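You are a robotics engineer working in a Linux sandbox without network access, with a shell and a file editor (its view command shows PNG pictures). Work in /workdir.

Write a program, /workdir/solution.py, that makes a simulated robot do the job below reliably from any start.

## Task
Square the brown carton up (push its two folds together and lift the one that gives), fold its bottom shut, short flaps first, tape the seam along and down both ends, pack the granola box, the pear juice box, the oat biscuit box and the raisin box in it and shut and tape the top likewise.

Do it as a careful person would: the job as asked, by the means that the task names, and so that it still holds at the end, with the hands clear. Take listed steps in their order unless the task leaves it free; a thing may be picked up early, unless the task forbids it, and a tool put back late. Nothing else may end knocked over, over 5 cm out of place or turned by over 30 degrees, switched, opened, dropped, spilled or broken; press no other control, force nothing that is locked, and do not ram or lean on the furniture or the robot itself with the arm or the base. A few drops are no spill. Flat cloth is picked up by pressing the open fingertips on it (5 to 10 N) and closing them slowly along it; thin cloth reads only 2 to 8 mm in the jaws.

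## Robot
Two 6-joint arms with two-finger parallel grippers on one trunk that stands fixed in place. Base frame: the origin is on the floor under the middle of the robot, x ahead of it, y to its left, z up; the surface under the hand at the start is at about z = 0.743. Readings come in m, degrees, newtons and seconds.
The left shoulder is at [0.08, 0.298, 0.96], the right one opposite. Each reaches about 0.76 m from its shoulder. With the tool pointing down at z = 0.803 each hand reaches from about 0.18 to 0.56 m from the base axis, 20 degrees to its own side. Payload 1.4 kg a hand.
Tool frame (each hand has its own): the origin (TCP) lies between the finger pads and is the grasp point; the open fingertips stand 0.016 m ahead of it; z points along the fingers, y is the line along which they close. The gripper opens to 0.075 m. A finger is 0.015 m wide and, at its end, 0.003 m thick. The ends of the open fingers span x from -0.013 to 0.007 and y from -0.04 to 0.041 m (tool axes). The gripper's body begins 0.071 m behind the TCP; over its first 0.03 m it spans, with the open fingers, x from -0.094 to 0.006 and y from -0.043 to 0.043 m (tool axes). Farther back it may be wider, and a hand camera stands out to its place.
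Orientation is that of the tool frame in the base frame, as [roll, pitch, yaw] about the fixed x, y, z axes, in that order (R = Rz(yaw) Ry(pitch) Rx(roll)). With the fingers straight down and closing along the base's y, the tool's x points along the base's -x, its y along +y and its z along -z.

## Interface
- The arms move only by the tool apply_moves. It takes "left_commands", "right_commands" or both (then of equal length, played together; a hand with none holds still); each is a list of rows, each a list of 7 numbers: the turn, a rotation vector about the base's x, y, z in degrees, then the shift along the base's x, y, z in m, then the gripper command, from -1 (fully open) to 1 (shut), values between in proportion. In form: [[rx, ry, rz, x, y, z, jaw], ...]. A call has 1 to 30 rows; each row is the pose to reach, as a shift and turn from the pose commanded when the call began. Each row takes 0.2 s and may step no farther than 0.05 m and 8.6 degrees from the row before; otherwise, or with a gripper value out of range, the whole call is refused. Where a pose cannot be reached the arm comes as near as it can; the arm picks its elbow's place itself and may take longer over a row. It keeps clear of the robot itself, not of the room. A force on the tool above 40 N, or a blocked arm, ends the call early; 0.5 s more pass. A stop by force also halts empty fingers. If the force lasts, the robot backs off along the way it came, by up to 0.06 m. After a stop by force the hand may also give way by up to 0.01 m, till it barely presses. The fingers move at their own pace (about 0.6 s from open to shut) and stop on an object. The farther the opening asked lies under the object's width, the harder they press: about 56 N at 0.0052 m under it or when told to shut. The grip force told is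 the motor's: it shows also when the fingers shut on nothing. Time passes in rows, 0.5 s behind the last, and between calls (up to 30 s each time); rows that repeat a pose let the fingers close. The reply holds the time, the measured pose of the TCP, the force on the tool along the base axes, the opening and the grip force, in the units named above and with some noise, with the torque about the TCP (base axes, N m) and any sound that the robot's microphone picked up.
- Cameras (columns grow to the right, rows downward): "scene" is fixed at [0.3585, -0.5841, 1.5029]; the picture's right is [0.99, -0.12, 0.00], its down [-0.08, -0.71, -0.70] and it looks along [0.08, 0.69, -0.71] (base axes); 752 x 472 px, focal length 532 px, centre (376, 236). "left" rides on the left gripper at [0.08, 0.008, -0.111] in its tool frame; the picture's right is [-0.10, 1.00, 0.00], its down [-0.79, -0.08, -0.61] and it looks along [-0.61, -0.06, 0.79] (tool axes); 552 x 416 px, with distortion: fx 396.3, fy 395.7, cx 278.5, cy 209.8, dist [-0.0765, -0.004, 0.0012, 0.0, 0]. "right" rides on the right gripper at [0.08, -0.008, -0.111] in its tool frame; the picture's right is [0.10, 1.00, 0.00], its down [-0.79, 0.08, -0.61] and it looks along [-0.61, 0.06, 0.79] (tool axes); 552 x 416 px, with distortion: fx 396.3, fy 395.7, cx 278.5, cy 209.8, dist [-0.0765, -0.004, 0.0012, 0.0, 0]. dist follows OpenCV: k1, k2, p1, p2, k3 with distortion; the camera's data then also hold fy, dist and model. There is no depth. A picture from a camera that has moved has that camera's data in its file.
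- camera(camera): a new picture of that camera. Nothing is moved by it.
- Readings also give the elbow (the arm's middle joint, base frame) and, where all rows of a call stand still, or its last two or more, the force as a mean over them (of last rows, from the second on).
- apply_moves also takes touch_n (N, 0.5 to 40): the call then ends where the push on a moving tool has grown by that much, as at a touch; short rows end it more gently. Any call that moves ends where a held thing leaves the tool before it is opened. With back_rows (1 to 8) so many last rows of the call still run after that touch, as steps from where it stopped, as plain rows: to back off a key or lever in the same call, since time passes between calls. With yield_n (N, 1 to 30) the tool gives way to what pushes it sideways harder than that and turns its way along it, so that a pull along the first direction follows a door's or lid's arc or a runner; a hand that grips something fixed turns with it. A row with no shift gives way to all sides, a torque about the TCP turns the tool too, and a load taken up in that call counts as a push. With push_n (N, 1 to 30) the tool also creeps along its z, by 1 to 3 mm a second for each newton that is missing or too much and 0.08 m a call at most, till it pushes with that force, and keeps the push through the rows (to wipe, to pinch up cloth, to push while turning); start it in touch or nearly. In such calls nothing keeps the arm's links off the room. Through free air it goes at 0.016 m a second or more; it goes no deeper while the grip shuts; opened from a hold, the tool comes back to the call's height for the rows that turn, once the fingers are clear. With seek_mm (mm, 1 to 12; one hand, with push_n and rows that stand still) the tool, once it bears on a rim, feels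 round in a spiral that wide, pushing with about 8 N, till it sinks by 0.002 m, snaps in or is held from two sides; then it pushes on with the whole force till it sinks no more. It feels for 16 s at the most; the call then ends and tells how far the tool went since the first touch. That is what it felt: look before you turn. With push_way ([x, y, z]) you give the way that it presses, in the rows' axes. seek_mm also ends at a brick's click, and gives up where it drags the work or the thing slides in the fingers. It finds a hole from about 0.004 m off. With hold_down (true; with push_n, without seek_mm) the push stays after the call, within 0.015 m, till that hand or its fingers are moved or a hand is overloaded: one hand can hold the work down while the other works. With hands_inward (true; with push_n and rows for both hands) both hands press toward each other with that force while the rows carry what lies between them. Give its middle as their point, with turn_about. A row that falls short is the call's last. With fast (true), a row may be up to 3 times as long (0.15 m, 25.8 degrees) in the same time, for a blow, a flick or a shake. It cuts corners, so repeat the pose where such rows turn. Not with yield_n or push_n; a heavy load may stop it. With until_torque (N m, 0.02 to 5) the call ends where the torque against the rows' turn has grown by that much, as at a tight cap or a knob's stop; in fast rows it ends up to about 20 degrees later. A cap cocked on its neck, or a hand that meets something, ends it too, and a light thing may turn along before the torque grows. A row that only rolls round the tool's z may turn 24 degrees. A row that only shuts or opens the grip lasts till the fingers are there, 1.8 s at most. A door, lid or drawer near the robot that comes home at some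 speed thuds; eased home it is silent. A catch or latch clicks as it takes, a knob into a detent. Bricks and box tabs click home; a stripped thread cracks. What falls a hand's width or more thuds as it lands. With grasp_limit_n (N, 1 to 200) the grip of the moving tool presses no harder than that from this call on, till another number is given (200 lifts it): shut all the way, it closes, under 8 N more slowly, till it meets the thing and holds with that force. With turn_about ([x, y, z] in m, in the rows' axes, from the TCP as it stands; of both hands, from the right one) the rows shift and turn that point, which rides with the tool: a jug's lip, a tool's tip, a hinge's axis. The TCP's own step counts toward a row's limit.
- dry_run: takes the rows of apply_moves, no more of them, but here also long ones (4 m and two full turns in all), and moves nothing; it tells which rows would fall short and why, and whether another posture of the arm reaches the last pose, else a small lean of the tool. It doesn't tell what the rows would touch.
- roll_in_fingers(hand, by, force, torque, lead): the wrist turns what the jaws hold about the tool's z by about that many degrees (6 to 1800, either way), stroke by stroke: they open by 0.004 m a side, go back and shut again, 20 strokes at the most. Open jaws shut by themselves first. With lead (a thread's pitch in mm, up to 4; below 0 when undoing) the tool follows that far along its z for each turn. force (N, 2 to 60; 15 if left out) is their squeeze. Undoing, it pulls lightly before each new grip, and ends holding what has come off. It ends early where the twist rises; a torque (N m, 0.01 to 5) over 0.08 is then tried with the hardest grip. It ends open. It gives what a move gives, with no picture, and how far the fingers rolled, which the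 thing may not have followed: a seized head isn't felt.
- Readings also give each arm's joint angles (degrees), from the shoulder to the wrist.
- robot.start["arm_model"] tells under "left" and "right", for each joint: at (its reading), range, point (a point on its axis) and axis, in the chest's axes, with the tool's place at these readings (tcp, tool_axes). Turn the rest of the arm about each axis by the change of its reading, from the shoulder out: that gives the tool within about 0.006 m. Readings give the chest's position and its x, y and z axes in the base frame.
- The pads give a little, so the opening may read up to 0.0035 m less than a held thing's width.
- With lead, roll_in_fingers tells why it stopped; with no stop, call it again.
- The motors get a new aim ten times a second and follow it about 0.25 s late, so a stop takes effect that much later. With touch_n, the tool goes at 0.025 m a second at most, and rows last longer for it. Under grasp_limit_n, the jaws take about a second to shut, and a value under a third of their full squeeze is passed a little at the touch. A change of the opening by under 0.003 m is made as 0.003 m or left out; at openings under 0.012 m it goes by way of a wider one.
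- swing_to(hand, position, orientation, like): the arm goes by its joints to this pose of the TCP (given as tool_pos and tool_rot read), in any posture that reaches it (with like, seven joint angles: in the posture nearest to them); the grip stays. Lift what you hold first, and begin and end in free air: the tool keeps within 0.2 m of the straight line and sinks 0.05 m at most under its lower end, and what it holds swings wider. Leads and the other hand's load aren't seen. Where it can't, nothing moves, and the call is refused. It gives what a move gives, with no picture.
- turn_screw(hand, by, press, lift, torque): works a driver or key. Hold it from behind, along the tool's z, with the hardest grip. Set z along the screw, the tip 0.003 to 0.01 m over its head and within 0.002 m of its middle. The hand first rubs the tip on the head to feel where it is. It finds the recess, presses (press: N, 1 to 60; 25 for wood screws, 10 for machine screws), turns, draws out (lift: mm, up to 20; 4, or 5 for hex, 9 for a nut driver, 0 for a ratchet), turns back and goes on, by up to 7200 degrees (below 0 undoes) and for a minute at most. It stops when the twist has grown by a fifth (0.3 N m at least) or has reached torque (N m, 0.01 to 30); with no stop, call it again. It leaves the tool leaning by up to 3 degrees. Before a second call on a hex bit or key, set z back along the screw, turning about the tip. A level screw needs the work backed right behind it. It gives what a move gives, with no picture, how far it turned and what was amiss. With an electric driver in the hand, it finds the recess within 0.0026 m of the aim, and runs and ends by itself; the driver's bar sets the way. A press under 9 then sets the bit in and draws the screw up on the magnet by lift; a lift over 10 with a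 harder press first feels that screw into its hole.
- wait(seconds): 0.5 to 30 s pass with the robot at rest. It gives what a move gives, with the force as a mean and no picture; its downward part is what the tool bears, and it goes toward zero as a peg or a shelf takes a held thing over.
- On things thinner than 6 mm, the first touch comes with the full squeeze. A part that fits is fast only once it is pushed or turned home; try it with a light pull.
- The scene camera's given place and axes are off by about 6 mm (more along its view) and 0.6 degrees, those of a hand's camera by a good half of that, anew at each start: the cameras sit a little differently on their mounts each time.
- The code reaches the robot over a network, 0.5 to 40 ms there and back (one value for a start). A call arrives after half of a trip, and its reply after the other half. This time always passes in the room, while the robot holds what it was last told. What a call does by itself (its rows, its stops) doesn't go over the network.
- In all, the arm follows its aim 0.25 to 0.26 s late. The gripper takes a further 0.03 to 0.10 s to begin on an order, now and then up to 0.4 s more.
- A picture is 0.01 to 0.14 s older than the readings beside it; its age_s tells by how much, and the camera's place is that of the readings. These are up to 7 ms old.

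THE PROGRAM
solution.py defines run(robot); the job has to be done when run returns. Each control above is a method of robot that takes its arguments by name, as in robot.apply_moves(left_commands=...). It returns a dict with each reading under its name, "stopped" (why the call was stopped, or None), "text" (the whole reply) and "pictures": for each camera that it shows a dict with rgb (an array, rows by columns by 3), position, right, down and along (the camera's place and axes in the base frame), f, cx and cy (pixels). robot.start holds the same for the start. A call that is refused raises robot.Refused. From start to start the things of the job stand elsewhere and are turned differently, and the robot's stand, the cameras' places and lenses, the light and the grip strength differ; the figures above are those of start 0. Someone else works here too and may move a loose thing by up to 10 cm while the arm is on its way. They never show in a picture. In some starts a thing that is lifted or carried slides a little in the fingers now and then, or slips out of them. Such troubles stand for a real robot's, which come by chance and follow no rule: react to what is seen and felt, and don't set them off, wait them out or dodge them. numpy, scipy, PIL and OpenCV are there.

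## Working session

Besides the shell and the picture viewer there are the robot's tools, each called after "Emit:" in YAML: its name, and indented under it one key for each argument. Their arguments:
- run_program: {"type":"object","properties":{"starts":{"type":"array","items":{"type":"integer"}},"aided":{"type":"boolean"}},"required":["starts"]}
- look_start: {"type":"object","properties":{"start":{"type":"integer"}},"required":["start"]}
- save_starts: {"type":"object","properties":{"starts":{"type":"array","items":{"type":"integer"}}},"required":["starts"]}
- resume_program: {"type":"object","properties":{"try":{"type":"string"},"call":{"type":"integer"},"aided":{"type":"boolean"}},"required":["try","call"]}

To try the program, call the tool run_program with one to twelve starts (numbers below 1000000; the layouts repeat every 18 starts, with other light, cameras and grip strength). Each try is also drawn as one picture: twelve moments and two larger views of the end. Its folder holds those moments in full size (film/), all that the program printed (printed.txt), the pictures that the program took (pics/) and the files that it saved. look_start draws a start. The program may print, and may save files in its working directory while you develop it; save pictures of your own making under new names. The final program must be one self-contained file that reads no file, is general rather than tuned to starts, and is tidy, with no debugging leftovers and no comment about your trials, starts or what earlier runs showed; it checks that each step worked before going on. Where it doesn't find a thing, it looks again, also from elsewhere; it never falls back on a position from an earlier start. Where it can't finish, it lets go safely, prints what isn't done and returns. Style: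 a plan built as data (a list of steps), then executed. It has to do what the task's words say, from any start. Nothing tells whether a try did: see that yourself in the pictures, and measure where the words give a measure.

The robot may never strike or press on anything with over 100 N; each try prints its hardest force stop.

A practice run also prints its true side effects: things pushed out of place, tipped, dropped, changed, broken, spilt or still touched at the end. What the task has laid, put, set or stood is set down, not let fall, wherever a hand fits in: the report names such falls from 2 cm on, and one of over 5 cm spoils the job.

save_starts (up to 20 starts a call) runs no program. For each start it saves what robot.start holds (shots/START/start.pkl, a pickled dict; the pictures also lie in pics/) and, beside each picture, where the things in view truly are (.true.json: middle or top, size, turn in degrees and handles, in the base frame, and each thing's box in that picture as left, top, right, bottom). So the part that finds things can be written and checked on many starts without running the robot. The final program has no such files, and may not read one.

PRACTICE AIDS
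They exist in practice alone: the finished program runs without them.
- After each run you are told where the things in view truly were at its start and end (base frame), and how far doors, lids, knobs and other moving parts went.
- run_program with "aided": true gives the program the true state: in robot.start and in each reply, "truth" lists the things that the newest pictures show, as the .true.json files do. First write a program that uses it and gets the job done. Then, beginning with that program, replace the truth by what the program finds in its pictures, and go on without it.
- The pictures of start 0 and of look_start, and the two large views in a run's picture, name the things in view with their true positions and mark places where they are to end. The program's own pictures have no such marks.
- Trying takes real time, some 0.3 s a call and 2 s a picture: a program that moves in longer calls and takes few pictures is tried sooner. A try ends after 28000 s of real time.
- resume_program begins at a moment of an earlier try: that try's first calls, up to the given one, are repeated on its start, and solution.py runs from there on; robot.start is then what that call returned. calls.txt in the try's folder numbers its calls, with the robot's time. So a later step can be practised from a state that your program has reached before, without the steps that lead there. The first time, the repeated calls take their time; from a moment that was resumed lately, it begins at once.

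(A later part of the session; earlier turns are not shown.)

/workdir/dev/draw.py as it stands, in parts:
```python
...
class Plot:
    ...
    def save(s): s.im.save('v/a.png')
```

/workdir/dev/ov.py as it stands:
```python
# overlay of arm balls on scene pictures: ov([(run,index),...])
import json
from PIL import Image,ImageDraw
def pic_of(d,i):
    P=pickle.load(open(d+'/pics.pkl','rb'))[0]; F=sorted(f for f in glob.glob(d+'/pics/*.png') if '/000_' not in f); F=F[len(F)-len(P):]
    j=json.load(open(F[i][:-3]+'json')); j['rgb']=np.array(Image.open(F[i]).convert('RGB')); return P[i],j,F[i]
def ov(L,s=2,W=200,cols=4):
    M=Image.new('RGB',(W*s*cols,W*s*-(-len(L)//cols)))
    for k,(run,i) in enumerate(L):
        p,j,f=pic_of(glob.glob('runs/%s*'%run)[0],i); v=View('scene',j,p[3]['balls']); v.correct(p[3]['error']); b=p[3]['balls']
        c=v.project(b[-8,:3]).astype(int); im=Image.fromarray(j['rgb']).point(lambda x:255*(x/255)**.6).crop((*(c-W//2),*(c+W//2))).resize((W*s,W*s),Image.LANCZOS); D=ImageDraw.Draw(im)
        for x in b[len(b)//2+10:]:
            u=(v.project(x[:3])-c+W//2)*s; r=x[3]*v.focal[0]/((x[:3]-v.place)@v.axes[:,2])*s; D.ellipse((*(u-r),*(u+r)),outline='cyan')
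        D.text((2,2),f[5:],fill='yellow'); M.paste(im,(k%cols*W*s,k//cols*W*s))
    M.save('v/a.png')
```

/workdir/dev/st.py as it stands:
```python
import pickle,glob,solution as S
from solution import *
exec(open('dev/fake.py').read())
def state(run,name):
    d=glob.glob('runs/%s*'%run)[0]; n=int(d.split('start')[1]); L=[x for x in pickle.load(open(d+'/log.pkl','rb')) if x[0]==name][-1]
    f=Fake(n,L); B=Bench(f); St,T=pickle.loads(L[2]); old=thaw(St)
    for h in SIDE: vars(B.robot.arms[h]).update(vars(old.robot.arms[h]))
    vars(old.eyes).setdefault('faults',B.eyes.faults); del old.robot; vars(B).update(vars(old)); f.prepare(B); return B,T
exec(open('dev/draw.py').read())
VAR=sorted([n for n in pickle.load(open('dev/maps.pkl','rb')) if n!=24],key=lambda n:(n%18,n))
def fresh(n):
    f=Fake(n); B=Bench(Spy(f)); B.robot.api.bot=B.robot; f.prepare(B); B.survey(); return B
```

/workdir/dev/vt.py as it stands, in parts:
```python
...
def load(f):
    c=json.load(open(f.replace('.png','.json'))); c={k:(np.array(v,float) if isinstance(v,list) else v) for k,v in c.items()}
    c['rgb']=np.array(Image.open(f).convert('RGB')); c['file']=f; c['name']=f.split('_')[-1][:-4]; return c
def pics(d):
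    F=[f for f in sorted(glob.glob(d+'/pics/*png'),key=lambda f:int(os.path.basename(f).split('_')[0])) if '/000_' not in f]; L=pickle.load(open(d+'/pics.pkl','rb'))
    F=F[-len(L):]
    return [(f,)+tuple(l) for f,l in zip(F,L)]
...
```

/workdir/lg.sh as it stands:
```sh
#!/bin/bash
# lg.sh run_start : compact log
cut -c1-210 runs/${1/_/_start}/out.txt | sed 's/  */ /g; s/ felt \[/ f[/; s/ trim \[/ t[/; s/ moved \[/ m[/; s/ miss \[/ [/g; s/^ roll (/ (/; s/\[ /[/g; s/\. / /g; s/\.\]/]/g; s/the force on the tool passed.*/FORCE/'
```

Emit:
run_program:
  starts: [1144,2011,2050,3073,209,24]
  aided: true

```text
start 1144: the program ran to its end; ended at 1268 s after 667 calls; force stops 0; side effects: none; picture: runs/134_start1144/film.png
truly, at the start (base frame, m): brown carton middle [0.524, -0.135, 0.747], turned -94.0 degrees; granola box middle [0.51, 0.053, 0.763], turned 98.0 degrees; brown carton inside top [0.479, -0.133, 0.834], turned -94.0 degrees; pear juice box middle [0.442, 0.215, 0.763], turned -99.0 degrees; oat biscuit box middle [0.551, 0.267, 0.76], turned 177.0 degrees; raisin box middle [0.691, 0.237, 0.757], turned -110.0 degrees; brown carton front bottom flap middle [0.43, -0.129, 0.747], turned to 0.0 degrees (shut 90.0, open 0.0); brown carton left bottom flap middle [0.436, -0.095, 0.754], turned to 0.0 degrees (shut 90.0, open 0.0); brown carton back bottom flap middle [0.419, -0.299, 0.757], turned to 0.0 degrees (shut 90.0, open 0.0); brown carton right bottom flap middle [0.421, -0.334, 0.75], turned to -0.0 degrees (shut 90.0, open 0.0); brown carton left wall middle [0.526, -0.1, 0.754], turned to 2.0 degrees (shut 90.0, open 0.0); brown carton back wall middle [0.513, -0.305, 0.757], turned to 178.0 degrees (shut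 90.0, open 0.0); brown carton right wall middle [0.511, -0.34, 0.75], turned to 2.0 degrees (shut 90.0, open 0.0); brown carton left top flap middle [0.615, -0.106, 0.754], turned to 0.0 degrees (shut 90.0, open 0.0); brown carton front top flap middle [0.617, -0.141, 0.747], turned to 0.0 degrees (shut 90.0, open 0.0); brown carton back top flap middle [0.607, -0.311, 0.757], turned to 0.0 degrees (shut 90.0, open 0.0)
truly, at the end (base frame, m): brown carton middle [0.485, -0.089, 0.798], turned -44.0 degrees; brown carton back wall middle [0.365, -0.215, 0.798], turned to 90.4 degrees (shut 90.0, open 0.0); brown carton back top flap middle [0.395, -0.184, 0.848], turned to 90.2 degrees (shut 90.0, open 0.0)
truly, parts that move: brown carton front bottom flap turns from 90 (shut) to 0 (open) degrees: 0 at the start, -2 to 90.3 on the way, 90 at the end; brown carton left bottom flap turns from 90 (shut) to 0 (open) degrees: 0 at the start, -0.3 to 106.2 on the way, 89.7 at the end; brown carton back bottom flap turns from 90 (shut) to 0 (open) degrees: 0 at the start, -9.1 to 90.3 on the way, 90 at the end; brown carton right bottom flap turns from 90 (shut) to 0 (open) degrees: -0 at the start, -0.1 to 106.3 on the way, 89.7 at the end; brown carton left wall turns from 90 (shut) to 0 (open) degrees: 2 at the start, 2 to 135 on the way, 89.6 at the end; brown carton back wall turns from 90 (shut) to 0 (open) degrees: 178 at the start, 45 to 178 on the way, 90.4 at the end; brown carton right wall turns from 90 (shut) to 0 (open) degrees: 2 at the start, 2 to 135 on the way, 89.6 at the end; brown carton left top flap turns from 90 (shut) to 0 (open) degrees: 0 at the start, 0 to 105.8 on the way, 90 at the end

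start 2011: the program ran to its end; ended at 393 s after 280 calls; force stops 0; side effects: none; picture: runs/134_start2011/film.png
truly, at the start (base frame, m): brown carton middle [0.363, -0.196, 0.747], turned -155.0 degrees; granola box middle [0.417, 0.102, 0.763], turned 85.0 degrees; brown carton inside top [0.344, -0.156, 0.834], turned -155.0 degrees; pear juice box middle [0.714, 0.055, 0.763], turned -143.0 degrees; oat biscuit box middle [0.482, -0.026, 0.76], turned 146.0 degrees; raisin box middle [0.536, 0.152, 0.757], turned 40.0 degrees; brown carton left wall middle [0.395, -0.181, 0.754], turned to 2.0 degrees (shut 90.0, open 0.0); brown carton back wall middle [0.21, -0.269, 0.757], turned to 178.0 degrees (shut 90.0, open 0.0); brown carton front top flap middle [0.403, -0.281, 0.747], turned to 0.0 degrees (shut 90.0, open 0.0); brown carton left top flap middle [0.433, -0.262, 0.754], turned to 0.0 degrees (shut 90.0, open 0.0); brown carton back top flap middle [0.25, -0.353, 0.757], turned to 0.0 degrees (shut 90.0, open 0.0); brown carton front bottom flap middle [0.323, -0.111, 0.747], turned to 0.0 degrees (shut 90.0, open 0.0); brown carton left bottom flap middle [0.356, -0.1, 0.754], turned to 0.0 degrees (shut 90.0, open 0.0); brown carton back bottom flap middle [0.169, -0.184, 0.757], turned to 0.0 degrees (shut 90.0, open 0.0); brown carton right bottom flap middle [0.139, -0.202, 0.75], turned to -0.0 degrees (shut 90.0, open 0.0); leaflet middle [0.526, -0.449, 0.878], turned -126.0 degrees
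truly, at the end (base frame, m): brown carton middle [0.363, -0.196, 0.747], turned -155.0 degrees; granola box middle [0.417, 0.102, 0.763], turned 85.0 degrees; brown carton inside top [0.344, -0.156, 0.834], turned -155.0 degrees; pear juice box middle [0.714, 0.055, 0.763], turned -143.0 degrees; oat biscuit box middle [0.482, -0.026, 0.76], turned 146.0 degrees; raisin box middle [0.536, 0.152, 0.757], turned 40.0 degrees; brown carton back bottom flap middle [0.169, -0.184, 0.757], turned to 0.0 degrees (shut 90.0, open 0.0); brown carton back wall middle [0.21, -0.269, 0.757], turned to 178.0 degrees (shut 90.0, open 0.0); brown carton right bottom flap middle [0.139, -0.202, 0.75], turned to -0.0 degrees (shut 90.0, open 0.0); brown carton front bottom flap middle [0.323, -0.111, 0.747], turned to 0.0 degrees (shut 90.0, open 0.0); brown carton left bottom flap middle [0.356, -0.1, 0.754], turned to 0.0 degrees (shut 90.0, open 0.0); brown carton left wall middle [0.395, -0.181, 0.754], turned to 2.0 degrees (shut 90.0, open 0.0); brown carton back top flap middle [0.25, -0.353, 0.757], turned to 0.0 degrees (shut 90.0, open 0.0); brown carton front top flap middle [0.403, -0.281, 0.747], turned to 0.0 degrees (shut 90.0, open 0.0); brown carton left top flap middle [0.433, -0.262, 0.754], turned to 0.0 degrees (shut 90.0, open 0.0); leaflet middle [0.526, -0.449, 0.878], turned -126.0 degrees
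truly, parts that move: brown carton left wall turns from 90 (shut) to 0 (open) degrees: 2 at the start, 2 to 2 on the way, 2 at the end; brown carton back wall turns from 90 (shut) to 0 (open) degrees: 178 at the start, 178 to 178 on the way, 178 at the end; brown carton front top flap turns from 90 (shut) to 0 (open) degrees: 0 at the start, 0 to 0 on the way, 0 at the end; brown carton left top flap turns from 90 (shut) to 0 (open) degrees: 0 at the start, 0 to 0 on the way, 0 at the end; brown carton back top flap turns from 90 (shut) to 0 (open) degrees: 0 at the start, 0 to 0 on the way, 0 at the end; brown carton front bottom flap turns from 90 (shut) to 0 (open) degrees: 0 at the start, 0 to 0 on the way, 0 at the end; brown carton left bottom flap turns from 90 (shut) to 0 (open) degrees: 0 at the start, 0 to 0 on the way, 0 at the end; brown carton back bottom flap turns from 90 (shut) to 0 (open) degrees: 0 at the start, 0 to 0 on the way, 0 at the end

start 2050: the program ran to its end; ended at 1177 s after 601 calls; force stops 0; side effects: none; picture: runs/134_start2050/film.png
truly, at the start (base frame, m): brown carton middle [0.258, -0.132, 0.746], turned -106.0 degrees; granola box middle [0.301, 0.096, 0.762], turned -29.0 degrees; brown carton inside top [0.215, -0.12, 0.833], turned -106.0 degrees; pear juice box middle [0.352, 0.257, 0.762], turned 18.0 degrees; oat biscuit box middle [0.522, 0.175, 0.759], turned -11.0 degrees; raisin box middle [0.452, 0.008, 0.756], turned 112.0 degrees; brown carton left top flap middle [0.354, -0.123, 0.753], turned to 0.0 degrees (shut 90.0, open 0.0); brown carton left wall middle [0.268, -0.099, 0.753], turned to 2.0 degrees (shut 90.0, open 0.0); brown carton front top flap middle [0.349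, -0.158, 0.746], turned to 0.0 degrees (shut 90.0, open 0.0); brown carton left bottom flap middle [0.181, -0.074, 0.753], turned to 0.0 degrees (shut 90.0, open 0.0); brown carton front bottom flap middle [0.168, -0.107, 0.746], turned to 0.0 degrees (shut 90.0, open 0.0); brown carton back top flap middle [0.303, -0.321, 0.756], turned to 0.0 degrees (shut 90.0, open 0.0); brown carton back wall middle [0.212, -0.296, 0.756], turned to 178.0 degrees (shut 90.0, open 0.0); brown carton back bottom flap middle [0.122, -0.27, 0.756], turned to 0.0 degrees (shut 90.0, open 0.0); leaflet middle [0.65, -0.259, 0.877], turned -107.0 degrees
truly, at the end (base frame, m): brown carton middle [0.485, -0.013, 0.796], turned -46.0 degrees; red tape gun middle [0.314, -0.653, 0.773], turned 23.0 degrees; brown carton back wall middle [0.362, -0.135, 0.796], turned to 90.1 degrees (shut 90.0, open 0.0)
truly, parts that move: brown carton left top flap turns from 90 (shut) to 0 (open) degrees: 0 at the start, -0.2 to 106.7 on the way, 90 at the end; brown carton left wall turns from 90 (shut) to 0 (open) degrees: 2 at the start, 2 to 135 on the way, 89.9 at the end; brown carton front top flap turns from 90 (shut) to 0 (open) degrees: 0 at the start, -9.1 to 90.3 on the way, 90.2 at the end; brown carton left bottom flap turns from 90 (shut) to 0 (open) degrees: 0 at the start, -1 to 105.7 on the way, 89.7 at the end; brown carton front bottom flap turns from 90 (shut) to 0 (open) degrees: 0 at the start, -1.3 to 90.3 on the way, 90 at the end; brown carton back top flap turns from 90 (shut) to 0 (open) degrees: 0 at the start, -0.3 to 90.3 on the way, 90.2 at the end; brown carton back wall turns from 90 (shut) to 0 (open) degrees: 178 at the start, 45 to 178 on the way, 90.1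 at the end; brown carton back bottom flap turns from 90 (shut) to 0 (open) degrees: 0 at the start, -7.9 to 90.3 on the way, 90 at the end

start 3073: the program ran to its end; ended at 398 s after 280 calls; force stops 0; side effects: none; picture: runs/134_start3073/film.png
truly, at the start (base frame, m): granola box middle [0.347, 0.092, 0.766], turned 85.0 degrees; brown carton inside top [0.274, -0.166, 0.837], turned -155.0 degrees; pear juice box middle [0.644, 0.045, 0.766], turned -143.0 degrees; oat biscuit box middle [0.412, -0.037, 0.763], turned 146.0 degrees; raisin box middle [0.466, 0.141, 0.76], turned 40.0 degrees; brown carton left wall middle [0.325, -0.192, 0.757], turned to 2.0 degrees (shut 90.0, open 0.0); brown carton left bottom flap middle [0.286, -0.11, 0.757], turned to 0.0 degrees (shut 90.0, open 0.0); brown carton front bottom flap middle [0.253, -0.122, 0.75], turned to 0.0 degrees (shut 90.0, open 0.0); brown carton left top flap middle [0.363, -0.273, 0.757], turned to 0.0 degrees (shut 90.0, open 0.0); brown carton front top flap middle [0.333, -0.291, 0.75], turned to 0.0 degrees (shut 90.0, open 0.0); brown carton back wall middle [0.14, -0.279, 0.76], turned to 178.0 degrees (shut 90.0, open 0.0); brown carton back bottom flap middle [0.099, -0.194, 0.76], turned to 0.0 degrees (shut 90.0, open 0.0); brown carton back top flap middle [0.18, -0.364, 0.76], turned to 0.0 degrees (shut 90.0, open 0.0); leaflet middle [0.456, -0.46, 0.881], turned -126.0 degrees
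truly, at the end (base frame, m): granola box middle [0.347, 0.092, 0.766], turned 85.0 degrees; brown carton inside top [0.274, -0.166, 0.837], turned -155.0 degrees; pear juice box middle [0.644, 0.045, 0.766], turned -143.0 degrees; oat biscuit box middle [0.412, -0.037, 0.763], turned 146.0 degrees; raisin box middle [0.466, 0.141, 0.76], turned 40.0 degrees; brown carton left wall middle [0.325, -0.192, 0.757], turned to 2.0 degrees (shut 90.0, open 0.0); brown carton front bottom flap middle [0.253, -0.122, 0.75], turned to 0.0 degrees (shut 90.0, open 0.0); brown carton left bottom flap middle [0.286, -0.11, 0.757], turned to 0.0 degrees (shut 90.0, open 0.0); brown carton back wall middle [0.14, -0.279, 0.76], turned to 178.0 degrees (shut 90.0, open 0.0); brown carton back bottom flap middle [0.099, -0.194, 0.76], turned to 0.0 degrees (shut 90.0, open 0.0); brown carton left top flap middle [0.363, -0.273, 0.757], turned to 0.0 degrees (shut 90.0, open 0.0); brown carton front top flap middle [0.333, -0.291, 0.75], turned to 0.0 degrees (shut 90.0, open 0.0); brown carton back top flap middle [0.18, -0.364, 0.76], turned to 0.0 degrees (shut 90.0, open 0.0); leaflet middle [0.456, -0.46, 0.881], turned -126.0 degrees
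truly, parts that move: brown carton left wall turns from 90 (shut) to 0 (open) degrees: 2 at the start, 2 to 2 on the way, 2 at the end; brown carton left bottom flap turns from 90 (shut) to 0 (open) degrees: 0 at the start, 0 to 0 on the way, 0 at the end; brown carton front bottom flap turns from 90 (shut) to 0 (open) degrees: 0 at the start, 0 to 0 on the way, 0 at the end; brown carton left top flap turns from 90 (shut) to 0 (open) degrees: 0 at the start, 0 to 0 on the way, 0 at the end; brown carton front top flap turns from 90 (shut) to 0 (open) degrees: 0 at the start, 0 to 0 on the way, 0 at the end; brown carton back wall turns from 90 (shut) to 0 (open) degrees: 178 at the start, 178 to 178 on the way, 178 at the end; brown carton back bottom flap turns from 90 (shut) to 0 (open) degrees: 0 at the start, 0 to 0 on the way, 0 at the end; brown carton back top flap turns from 90 (shut) to 0 (open) degrees: 0 at the start, 0 to 0 on the way, 0 at the end

start 209: the program ran to its end; ended at 1727 s after 864 calls; force stops 1, the hardest at 40 N; side effects: none; picture: runs/134_start209/film.png
truly, at the start (base frame, m): brown carton middle [0.353, -0.126, 0.751], turned -149.0 degrees; granola box middle [0.69, 0.018, 0.767], turned 14.0 degrees; brown carton inside top [0.33, -0.088, 0.838], turned -149.0 degrees; pear juice box middle [0.363, 0.12, 0.767], turned -122.0 degrees; oat biscuit box middle [0.633, -0.071, 0.764], turned -38.0 degrees; raisin box middle [0.49, 0.172, 0.761], turned -73.0 degrees; brown carton left wall middle [0.383, -0.108, 0.758], turned to 2.0 degrees (shut 90.0, open 0.0); brown carton back wall middle [0.208, -0.215, 0.761], turned to 178.0 degrees (shut 90.0, open 0.0); brown carton front top flap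 middle [0.402, -0.206, 0.751], turned to 0.0 degrees (shut 90.0, open 0.0); brown carton front bottom flap middle [0.304, -0.046, 0.751], turned to 0.0 degrees (shut 90.0, open 0.0); brown carton left top flap middle [0.43, -0.185, 0.758], turned to 0.0 degrees (shut 90.0, open 0.0); brown carton left bottom flap middle [0.336, -0.031, 0.758], turned to 0.0 degrees (shut 90.0, open 0.0); brown carton back top flap middle [0.257, -0.295, 0.761], turned to 0.0 degrees (shut 90.0, open 0.0); brown carton back bottom flap middle [0.159, -0.135, 0.761], turned to 0.0 degrees (shut 90.0, open 0.0); leaflet middle [0.538, -0.353, 0.882], turned -135.0 degrees
truly, at the end (base frame, m): brown carton middle [0.466, 0.109, 0.802], turned -27.0 degrees; red tape gun middle [0.181, -0.573, 0.778], turned -11.0 degrees; leaflet middle [0.551, -0.36, 0.882], turned -136.0 degrees
truly, parts that move: brown carton left wall turns from 90 (shut) to 0 (open) degrees: 2 at the start, 2 to 135 on the way, 89.8 at the end; brown carton back wall turns from 90 (shut) to 0 (open) degrees: 178 at the start, 45 to 178 on the way, 90.2 at the end; brown carton front top flap turns from 90 (shut) to 0 (open) degrees: 0 at the start, -7.5 to 90.3 on the way, 90 at the end; brown carton front bottom flap turns from 90 (shut) to 0 (open) degrees: 0 at the start, -4.8 to 90.3 on the way, 90 at the end; brown carton left top flap turns from 90 (shut) to 0 (open) degrees: 0 at the start, 0 to 106.9 on the way, 89.9 at the end; brown carton left bottom flap turns from 90 (shut) to 0 (open) degrees: 0 at the start, -1.4 to 106.3 on the way, 89.7 at the end; brown carton back top flap turns from 90 (shut) to 0 (open) degrees: 0 at the start, -1.6 to 90.3 on the way, 90.2 at the end; brown carton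 back bottom flap turns from 90 (shut) to 0 (open) degrees: 0 at the start, -8.8 to 90.3 on the way, 90 at the end

start 24: the program ran to its end; ended at 304 s after 161 calls; force stops 1, the hardest at 69 N; side effects: rs leaflet was pushed out of place; picture: runs/134_start24/film.png
truly, at the start (base frame, m): brown carton middle [0.645, -0.032, 0.748], turned 7.0 degrees; granola box middle [0.425, 0.04, 0.765], turned -101.0 degrees; brown carton inside top [0.65, -0.076, 0.835], turned 7.0 degrees; pear juice box middle [0.454, -0.084, 0.765], turned -104.0 degrees; oat biscuit box middle [0.237, 0.053, 0.762], turned 67.0 degrees; raisin box middle [0.362, -0.103, 0.759], turned 103.0 degrees; brown carton left top flap middle [0.599, 0.053, 0.755], turned to 0.0 degrees (shut 90.0, open 0.0); brown carton left bottom flap middle [0.621, -0.125, 0.755], turned to 0.0 degrees (shut 90.0, open 0.0); brown carton left wall middle [0.61, -0.036, 0.755], turned to 2.0 degrees (shut 90.0, open 0.0); brown carton front top flap middle [0.633, 0.061, 0.748], turned to 0.0 degrees (shut 90.0, open 0.0); brown carton front bottom flap middle [0.656, -0.125, 0.748], turned to 0.0 degrees (shut 90.0, open 0.0)
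truly, at the end (base frame, m): brown carton middle [0.332, -0.065, 0.883], turned -70.0 degrees; granola box middle [0.53, 0.352, 0.765], turned -10.0 degrees; brown carton inside top [0.414, -0.036, 0.928], turned -70.0 degrees; pear juice box middle [0.674, 0.273, 0.765], turned -2.0 degrees; oat biscuit box middle [0.432, 0.27, 0.762], turned 175.0 degrees; raisin box middle [0.549, 0.273, 0.759], turned 177.0 degrees; brown carton front bottom flap middle [0.332, -0.065, 0.977], turned to 0.3 degrees (shut 90.0, open 0.0); brown carton right bottom flap middle [0.448, -0.218, 0.973], turned to 1.4 degrees (shut 90.0, open 0.0); brown carton left bottom flap middle [0.369, 0.009, 0.973], turned to 0.9 degrees (shut 90.0, open 0.0); brown carton back bottom flap middle [0.485, -0.145, 0.977], turned to -0.0 degrees (shut 90.0, open 0.0); brown carton right wall middle [0.448, -0.219, 0.883], turned to 41.9 degrees (shut 90.0, open 0.0); brown carton left wall middle [0.369, 0.01, 0.883], turned to 41.9 degrees (shut 90.0, open 0.0); brown carton back wall middle [0.485, -0.145, 0.883], turned to 138.1 degrees (shut 90.0, open 0.0); brown carton front top flap middle [0.333, -0.065, 0.789], turned to 1.0 degrees (shut 90.0, open 0.0); brown carton right top flap middle [0.448, -0.219, 0.793], turned to 1.3 degrees (shut 90.0, open 0.0); brown carton left top flap middle [0.369, 0.01, 0.793], turned to -0.1 degrees (shut 90.0, open 0.0)
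truly, parts that move: brown carton left top flap turns from 90 (shut) to 0 (open) degrees: 0 at the start, -0.1 to 0 on the way, -0.1 at the end; brown carton left bottom flap turns from 90 (shut) to 0 (open) degrees: 0 at the start, -0.5 to 0.9 on the way, 0.9 at the end; brown carton left wall turns from 90 (shut) to 0 (open) degrees: 2 at the start, 2 to 68.9 on the way, 41.9 at the end; brown carton front top flap turns from 90 (shut) to 0 (open) degrees: 0 at the start, 0 to 1.4 on the way, 1 at the end; brown carton front bottom flap turns from 90 (shut) to 0 (open) degrees: 0 at the start, 0 to 1.2 on the way, 0.3 at the end; brown carton back top flap turns from 90 (shut) to 0 (open) degrees: 0 at the start, 0 to 0.1 on the way, 0.1 at the end; brown carton right top flap turns from 90 (shut) to 0 (open) degrees: -0 at the start, -0.4 to 1.3 on the way, 1.3 at the end; brown carton back wall turns from 90 (shut) to 0 (open) degrees: 178 at the start, 111.1 to 178 on the way, 138.1 at the end
```

```bash
cd /workdir; for s in 2011 3073; do ./lg.sh 134_$s | cut -c1-200 | head -3; done; ./lg.sh 134_24 | grep -v spot | cut -c1-200 | head -50;  ./lg.sh 134_209 | grep -E "^[a-z]|!!" | cut -c1-200 | head -20; sed -n 60,146p src/f_bench.py
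```

```text
look the table over: not found: tape gun
== mark fail1 20.7 cpu 14
== mark rec1 37.6 cpu 14
look the table over: not found: tape gun
== mark fail1 20.3 cpu 15
== mark rec1 38.2 cpu 15
== mark survey 23.2 cpu 15
gran -1,2,-1 | pear -2,1,-0 | oat -3,2,-1 | rais -1,0,1 | leaf 406,-2,42 | z -5 [-0.5 -0 0.3 -0.2 -0.6 2.1] [0.4 -0.4 0.5 -1 2.3 1.9]
 peek#18 t=23 | err ? ? wall None 
 > choose_station (0.73 -0.02 97) -> (0.48 -0.16 0) spare 0.030 
 > pick_up oat biscuit box (0.23 0.05 246) off 0.000 dip 60
 !! 54.9 apply_moves ["left hand out of reach, approached as far as the arm can: row 9 (row 9: the arm would meet the robot's body; short by 0.004 m and 0.0 degrees)"]
 !! 56.6 apply_moves ["left hand out of reach, approached as far as the arm can: row 1 (row 1: the arm would meet the robot's body; short by 0.006 m and 0.0 degrees)"]
 !! 58.2 apply_moves ["left hand out of reach, approached as far as the arm can: row 1 (row 1: the arm would meet the robot's body; short by 0.009 m and 1.0 degrees)"]
 !! 59.9 apply_moves ["left hand out of reach, approached as far as the arm can: row 1 (row 1: the arm would meet the robot's body; short by 0.014 m and 1.0 degrees)"]
 !! 61.5 apply_moves ["left hand out of reach, approached as far as the arm can: row 1 (row 1: the arm would meet the robot's body; short by 0.018 m and 2.0 degrees)"]
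 !! 63.1 apply_moves ["left hand out of reach, approached as far as the arm can: row 1 (row 1: the arm would meet the robot's body; short by 0.018 m and 2.0 degrees)"]
 !! 65.2 apply_moves ["left hand out of reach, approached as far as the arm can: row 1 (row 1: the arm would meet the robot's body; short by 0.02 m and 2.0 degrees)"]
 > put_down (0.42 0.27 -5)
 > pick_up granola box (0.42 0.04 258) off 0.000 dip 80
 > put_down (0.52 0.37 9)
 > pick_up raisin box (0.36 -0.10 284) off -0.015 dip 65
 > put_down (0.55 0.27 -4)
 > pick_up pear juice box (0.45 -0.08 256) off 0.000 dip 55
 > put_down (0.67 0.27 -3)
 > plan_shift (0.73 -0.02 97) -> (0.55 -0.06 34)
 see#37 t=196 [0.556 -0.043] yaw 39 skew -88 n0 f0 l0 r0 sup 0.79/107 | err [-1 2 -8] 0 wall 2.0 
 > plan_shift (0.56 -0.04 39) -> (0.48 -0.16 0)
 see#40 t=222 [0.499 -0.175] yaw -5 skew -88 n0 f0 l0 r0 sup 0.78/106 | err [-3 3 -6] 0 wall 2.0 
 !! 240.0 apply_moves ['stopped in row 15 (right hand): FORCE
square the carton up: the arms have stopped: stopped in row 15 (right hand): FORCE
== mark fail1 241.5 cpu 28
 see#43 t=250 [0.486 -0.122] yaw -1 skew -88 n0 f0 l0 r0 sup 0.47/61 | err [-4 -1 -23] 1 wall 13.599999999999994 
== mark rec1 249.9 cpu 30
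 > choose_station (0.49 -0.12 -1) -> (0.49 -0.12 -1) spare 0.020 
square the carton up: a fingertip slips off its fold
== mark fail2 272.0 cpu 31
 peek#46 t=282 | err [78 -17 -136] -21 wall 41.9 
recover: the carton does not look as expected
== mark fail3 281.5 cpu 32
 peek#49 t=292 | err [78 -17 -136] -21 wall 41.9 
recover: the carton does not look as expected
== mark fail4 292.4 cpu 35
 peek#52 t=304 | err [78 -17 -136] -21 wall 41.9 
recover: the carton does not look as expected
GAVE UP (Failed) at square
== mark end 303.5 cpu 37
gran 1,-0,-1 | pear 1,-2,1 | oat -0,-1,-0 | rais 3,-1,-1 | tape 4,-1,-0 | leaf 5,6,-0 | z 2 [0.1 0.8 0.1 1.7 0.8 -1 ] [0 -0.5 0.8 4.9 0.8 3 ]
 !! 372.8 apply_moves ['stopped in row 12 (left hand): FORCE
square the carton up: the arms have stopped: stopped in row 12 (left hand): FORCE
 !! 894.7 apply_moves ['heard: snap']
 !! 1677.0 apply_moves ['heard: snap, rip']
 !! 1680.5 apply_moves ['the left upper arm leant on something, up to 4 N']
 !! 1682.0 apply_moves ['the left upper arm leant on something, up to 5 N']
 !! 1694.9 apply_moves ['heard: snap']
        self.eyes.adjust(view)
        return view

    def lookout(self, hand, target, aside=0.0):
        """A pose high above the table from which a hand's camera sees the target past its fingers."""
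        azimuth = heading(target - ARM_BASE[hand]) + aside
        arm = self.robot.arms[hand]
        aims = arm.aim_at(really(hand, vec(azimuth, -15, np.arange(72, 114, 3), 85, 0, 0), arm.offsets))
        sight = unit(target - aims.p - aims.R @ CAMERA)
        return aims[np.argmax(np.sum(sight * (aims.R @ vec(-0.48, 0, 0.88)), axis=-1))]

    def resting(self, hand):
        return self.lookout(hand, vec(0.3, 0.65 * SIDE[hand], self.z))

    def tour(self, obstacles):
        """Pictures of the whole table, each time from slightly different places."""
        robot, views, aside = self.robot, [], self.robot.random.uniform(-5, 5)
        for stop, (*azimuths, wrist) in enumerate(TOUR):
            robot.travel(obstacles, 0.0, **{hand: robot.arms[hand].aim_at(vec(azimuth + aside, -8, 103, wrist, 0, 0))
                                            for hand, azimuth in zip(SIDE, azimuths)})
            views += [self.view(camera) for camera in (SIDE if stop % 4 else CAMERAS)]
        return views

    def survey(self):
        """Look the whole table over, and learn how the cameras and the hands are off."""
        self.eyes = Eyes()
        things, self.table = self.eyes.survey(self.tour(self.obstacles()), self.z)
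        missing = [name for name in (FLAT, GUN, *BOXES) if name not in things]
        if missing:
            raise Failed(f'not found: {", ".join(missing)}')
        flat = things.pop(FLAT)
        self.things, self.z, self.gun_home = things, flat.place[2], things[GUN]
        self.carton = self.last_seen = Carton(flat.place, wrap(flat.yaw + 90))
        for hand, arm in self.robot.arms.items():
            arm.offsets = self.eyes.faults[hand][6:]
            arm.start_from(arm.command.p, arm.command.R)

    def fit_carton(self, views, guess, doubt):
        if not guess.flat:
            return guess.fitted(views, doubt, self.eyes.doubt(views))
        (flat,), fit = self.eyes.fit_things(views, [Thing(FLAT, guess.place, guess.yaw - 90)], doubt[:2])
        return replace(guess, place=flat.place, yaw=flat.yaw + 90), fit

    def glance(self, doubt, guesses=None, flaps=()):
        """Find the carton in pictures taken from where the hands are; the flaps named may stand at any angle."""
        def best(attempts, credit=1.0):
            for attempt in attempts:
                carton, fit = self.fit_carton(views, *attempt)
                results.append((credit * fit.evidence * fit.support, carton, fit))
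            return max(results, key=lambda result: result[0])[1:]

        views, results = [self.view(camera) for camera in CAMERAS], []
        guesses = (guesses or [self.carton]) + ([] if self.last_seen.tip == self.carton.tip else [self.last_seen])
        carton, fit = best((guess, doubt) for guess in guesses)
        for reach, guess in itertools.product((0.07, 0.15), {guess.tip: guess for guess in guesses[::-1]}.values()):
            if fit.support < (0.62 if carton.flat else 0.5):
                carton, fit = best((replace(guess.moved(reach * vec(x, y, 0)), yaw=guess.yaw + 20 * turn), (0.025, 10, *doubt[2:]))
                                   for x, y, turn in itertools.product((-1, 0, 1), repeat=3))
        for name in flaps:
            carton, fit = best([(carton.folded(**{name: angle}), (0.004, 1, 1, 5)) for angle in np.arange(-15.0, 91, 15)], 0.96)
        if fit.support < 0.38:
            raise Failed('the carton does not look as expected')
        self.carton = self.last_seen = replace(carton, place=carton.place * LEVEL + self.z * UP)
        for view, error in zip(views, fit.errors):
            view.correct(error)
        return views, fit

    def look(self, doubt=(0.02, 6, 2, 6), guesses=None, flaps=()):
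        """Draw both hands back and find the carton."""
        self.robot.travel(self.obstacles(), FULL_OPENING, **{hand: self.lookout(hand, self.carton.centre) for hand in SIDE})
        return self.glance(doubt, guesses, flaps)

    def spot(self, name, views):
        """Whether a thing is found in some pictures."""
        known = self.things[name]
        for view in views:
            view.ignore(self.carton.panels()[:0 if self.carton.flat else None])
        thing = self.eyes.locate(views, known, self.z)
        if thing:
            self.things[name] = replace(thing, place=thing.place * LEVEL + self.z * UP,
                                        yaw=known.yaw + wrap(thing.yaw - known.yaw, 360 if name == GUN else 180))
        return thing is not None

    def search(self, name):
        """Whether a thing is found anywhere on the table."""
        self.things[name] = replace(self.things[name], tumbled=True)
        return self.spot(name, self.tour(self.obstacles(name)))
```

```bash
cd /workdir && ls runs/134_start2011/film | head -20; python3 -c "
from PIL import Image
import glob
W=Image.new('RGB',(1500,940))
for k,(s,i) in enumerate(((2011,0),(3073,0),(24,0),(24,11))):
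    f=sorted(glob.glob('runs/134_start%d/film/*'%s))[i]; im=Image.open(f).convert('RGB').resize((750,470)); W.paste(im,(750*(k%2),470*(k//2)))
W.save('v/a.png')"
```

```text
00_0s.png
01_18s.png
02_49s.png
03_81s.png
04_96s.png
05_126s.png
06_158s.png
07_191s.png
08_237s.png
09_286s.png
10_354s.png
11_393s.png
```

View /workdir/v/a.png

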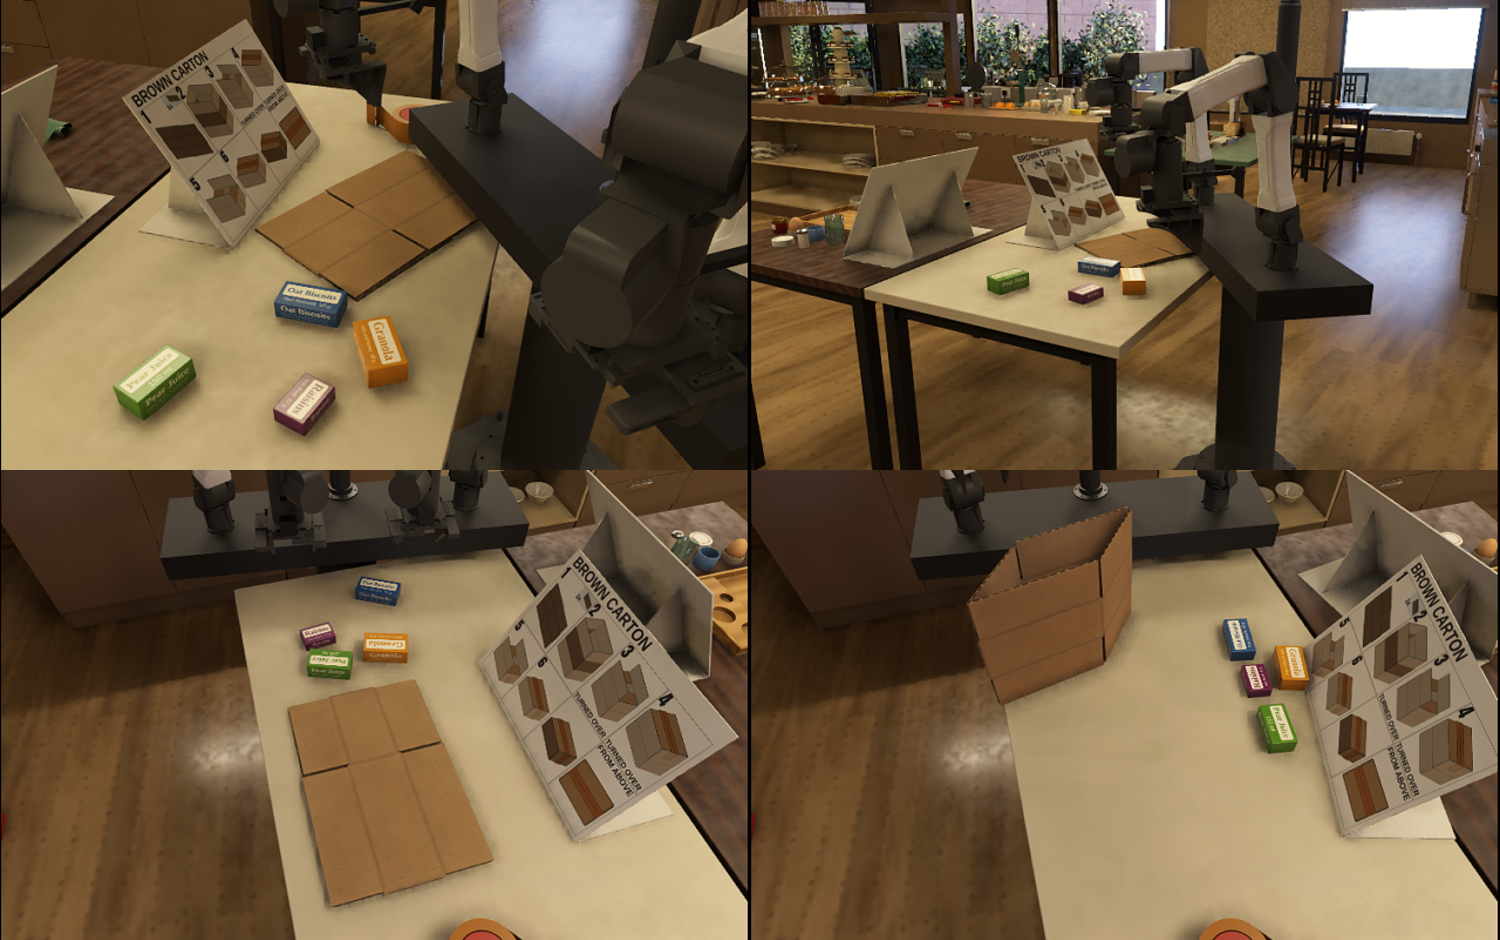

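```bash
cd /workdir; cat dev/sv.py; cat > dev/t.py <<'E'
exec(open('dev/spots.py').read())
for d in ('runs/122_start226','runs/134_start2011','runs/134_start3073','runs/134_start24','runs/134_start209'):
    P=pickle.load(open(d+'/pics.pkl','rb'))[0]; T={}
    for p in P[:40][::-1]: T.update(p[2])
    print(d,{k:(T[k]['centre'],T[k]['yaw']) for k in ('red tape gun','leaflet','brown carton','oat biscuit box') if k in T})
M=pickle.load(open('dev/maps.pkl','rb'))
for n in (13,6,10): print(n,M[n][0],M[n][1])
E
python3 -c "exec(open('dev/t.py').read())"
```

```text
# python3 dev/sv.py [run_start ...] : offline survey on saved tours -> errors, v/a.png, dev/tours.pkl
import sys,os,io,contextlib,multiprocessing as mp
os.environ['OMP_NUM_THREADS']=os.environ['OPENBLAS_NUM_THREADS']='1'
exec(open('dev/spots.py').read())
def tours():
    o={}
    for d in sorted(glob.glob('runs/*')):
        if os.path.exists(d+'/pics.pkl') and os.path.exists(d+'/out.txt') and ('mark survey' in open(d+'/out.txt').read() or 'look the table over' in open(d+'/out.txt').read() or d[5:8]=='088') and d[5:8]>='047': o[int(d.split('start')[1])]=d
    return list(o.values())
def tour_of(d):
    V=[];T={}
    for i in range(14 if d[5:8]<='088' else 18):
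        V.append(raw_view(d,i)); T.update(V[-1].truth)
    return V,T
def one(d):
    V,T=tour_of(d); th,tab=Eyes().survey(V,.74); o=[]
    for n in (*BOXES,GUN,LEAFLET):
        x=T.get({GUN:'red tape gun'}.get(n,n)); t=th.get(n)
        o.append(n[:4]+(' MISSING' if not t else ' ?' if not x else ' %.0f,%.0f,%.0f'%(*(t.place-vec(*x['centre']))[:2]*1000,wrap(t.yaw-x['yaw'],180 if 'box' in n else 360))))
    f=th.get(FLAT)
    if f:
        c=Carton(f.place,wrap(f.yaw+90)); k=truth_of(T,c); o.append('flat %s %.0f'%(((c.centre-k['p'])*1000).round(),wrap(f.yaw-T['brown carton']['yaw'])))
    return d,' | '.join(o),th,tab
if __name__=='__main__' and 'LIB' not in globals():
    D=['runs/'+a.replace('_','_start') for a in sys.argv[1:]] or tours(); P=Plot(len(D),6,190); M=pickle.load(open('dev/maps.pkl','rb'))
    with mp.Pool(2) as p:
        for i,(d,s,th,tab) in enumerate(p.imap(one,D)):
            print(d[5:],s,'table',tab.size[:2],'%.0f'%heading(tab.R[:,0]),flush=True); n=int(d.split('start')[1])
            if len(th)>=6: M[n]=({k:(t.place,t.yaw) for k,t in th.items()},vars(tab),None)
            B=type('B',(),dict(table=tab,things={k:v for k,v in th.items() if k!=FLAT})); P.cell(i,d[5:]); P.bench(B)
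            if FLAT in th: P.block(th[FLAT].blocks()[0],'brown')
    P.save(); pickle.dump(M,open('dev/maps.pkl','wb'))
runs/122_start226 {'red tape gun': ([-0.026, -0.49, 0.776], -39.0), 'leaflet': ([0.479, -0.524, 0.88], -139.0), 'brown carton': ([0.292, -0.184, 0.749], -139.0), 'oat biscuit box': ([0.596, 0.081, 0.762], 132.0)}
runs/134_start2011 {'red tape gun': ([0.072, -0.516, 0.774], -23.0), 'leaflet': ([0.526, -0.449, 0.878], -126.0), 'brown carton': ([0.363, -0.196, 0.747], -155.0), 'oat biscuit box': ([0.482, -0.026, 0.76], 146.0)}
runs/134_start3073 {'red tape gun': ([0.002, -0.527, 0.777], -23.0), 'leaflet': ([0.456, -0.46, 0.881], -126.0), 'brown carton': ([0.293, -0.207, 0.75], -155.0), 'oat biscuit box': ([0.412, -0.037, 0.763], 146.0)}
runs/134_start24 {'leaflet': ([0.401, 0.584, 0.879], -173.0), 'brown carton': ([0.645, -0.032, 0.748], 7.0), 'oat biscuit box': ([0.237, 0.053, 0.762], 67.0)}
runs/134_start209 {'red tape gun': ([0.178, -0.573, 0.778], -9.0), 'leaflet': ([0.538, -0.353, 0.882], -135.0), 'brown carton': ([0.353, -0.126, 0.751], -149.0), 'oat biscuit box': ([0.633, -0.071, 0.764], -38.0)}
13 {'granola box': (array([0.318, 0.078, 0.729]), np.float64(129.7925180656991)), 'pear juice box': (array([0.564, 0.258, 0.729]), np.float64(82.12399967035)), 'oat biscuit box': (array([0.456, 0.033, 0.729]), np.float64(11.342694804296944)), 'raisin box': (array([0.368, 0.2  , 0.729]), np.float64(84.65605150311832)), 'flat carton': (array([ 0.461, -0.251,  0.729]), np.float64(-109.78307705269297)), 'tape gun': (array([ 0.515, -0.601,  0.729]), np.float64(22.623675886110284)), 'leaflet': (array([ 0.788, -0.24 ,  0.729]), np.float64(-81.51967719355028))} {'centre': array([ 0.585, -0.181,  0.629]), 'R': array([[ 0.988, -0.156,  0.   ],
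       [ 0.156,  0.988,  0.   ],
       [ 0.   ,  0.   ,  1.   ]]), 'size': array([0.7, 1.2, 0.2]), 'touchable': False}
6 {'granola box': (array([0.476, 0.135, 0.735]), np.float64(168.91670592324797)), 'pear juice box': (array([0.351, 0.105, 0.735]), np.float64(-14.301172730803753)), 'oat biscuit box': (array([0.489, 0.325, 0.735]), np.float64(-23.45580767921556)), 'raisin box': (array([0.333, 0.197, 0.735]), np.float64(12.914485849859416)), 'flat carton': (array([ 0.413, -0.171,  0.735]), np.float64(-82.87995752543002)), 'tape gun': (array([ 0.481, -0.52 ,  0.735]), np.float64(17.481544780099785)), 'leaflet': (array([ 0.792, -0.121,  0.735]), np.float64(-83.08783722931692))} {'centre': array([ 0.563, -0.153,  0.635]), 'R': array([[ 0.993, -0.122,  0.   ],
       [ 0.122,  0.993,  0.   ],
       [ 0.   ,  0.   ,  1.   ]]), 'size': array([0.7, 1.2, 0.2]), 'touchable': False}
10 {'granola box': (array([ 0.352, -0.086,  0.732]), np.float64(97.33763353932869)), 'pear juice box': (array([0.285, 0.077, 0.732]), np.float64(81.27953238833665)), 'oat biscuit box': (array([0.394, 0.129, 0.732]), np.float64(-3.2209322808205734)), 'raisin box': (array([0.535, 0.099, 0.732]), np.float64(68.87043785038377)), 'flat carton': (array([ 0.359, -0.361,  0.733]), np.float64(-93.72800918027818)), 'tape gun': (array([ 0.36 , -0.715,  0.732]), np.float64(7.715131667442642)), 'leaflet': (array([ 0.784, -0.386,  0.733]), np.float64(-94.71660737418334))} {'centre': array([ 0.506, -0.366,  0.632]), 'R': array([[ 0.998,  0.07 ,  0.   ],
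       [-0.07 ,  0.998,  0.   ],
       [ 0.   ,  0.   ,  1.   ]]), 'size': array([0.7, 1.2, 0.2]), 'touchable': False}
```

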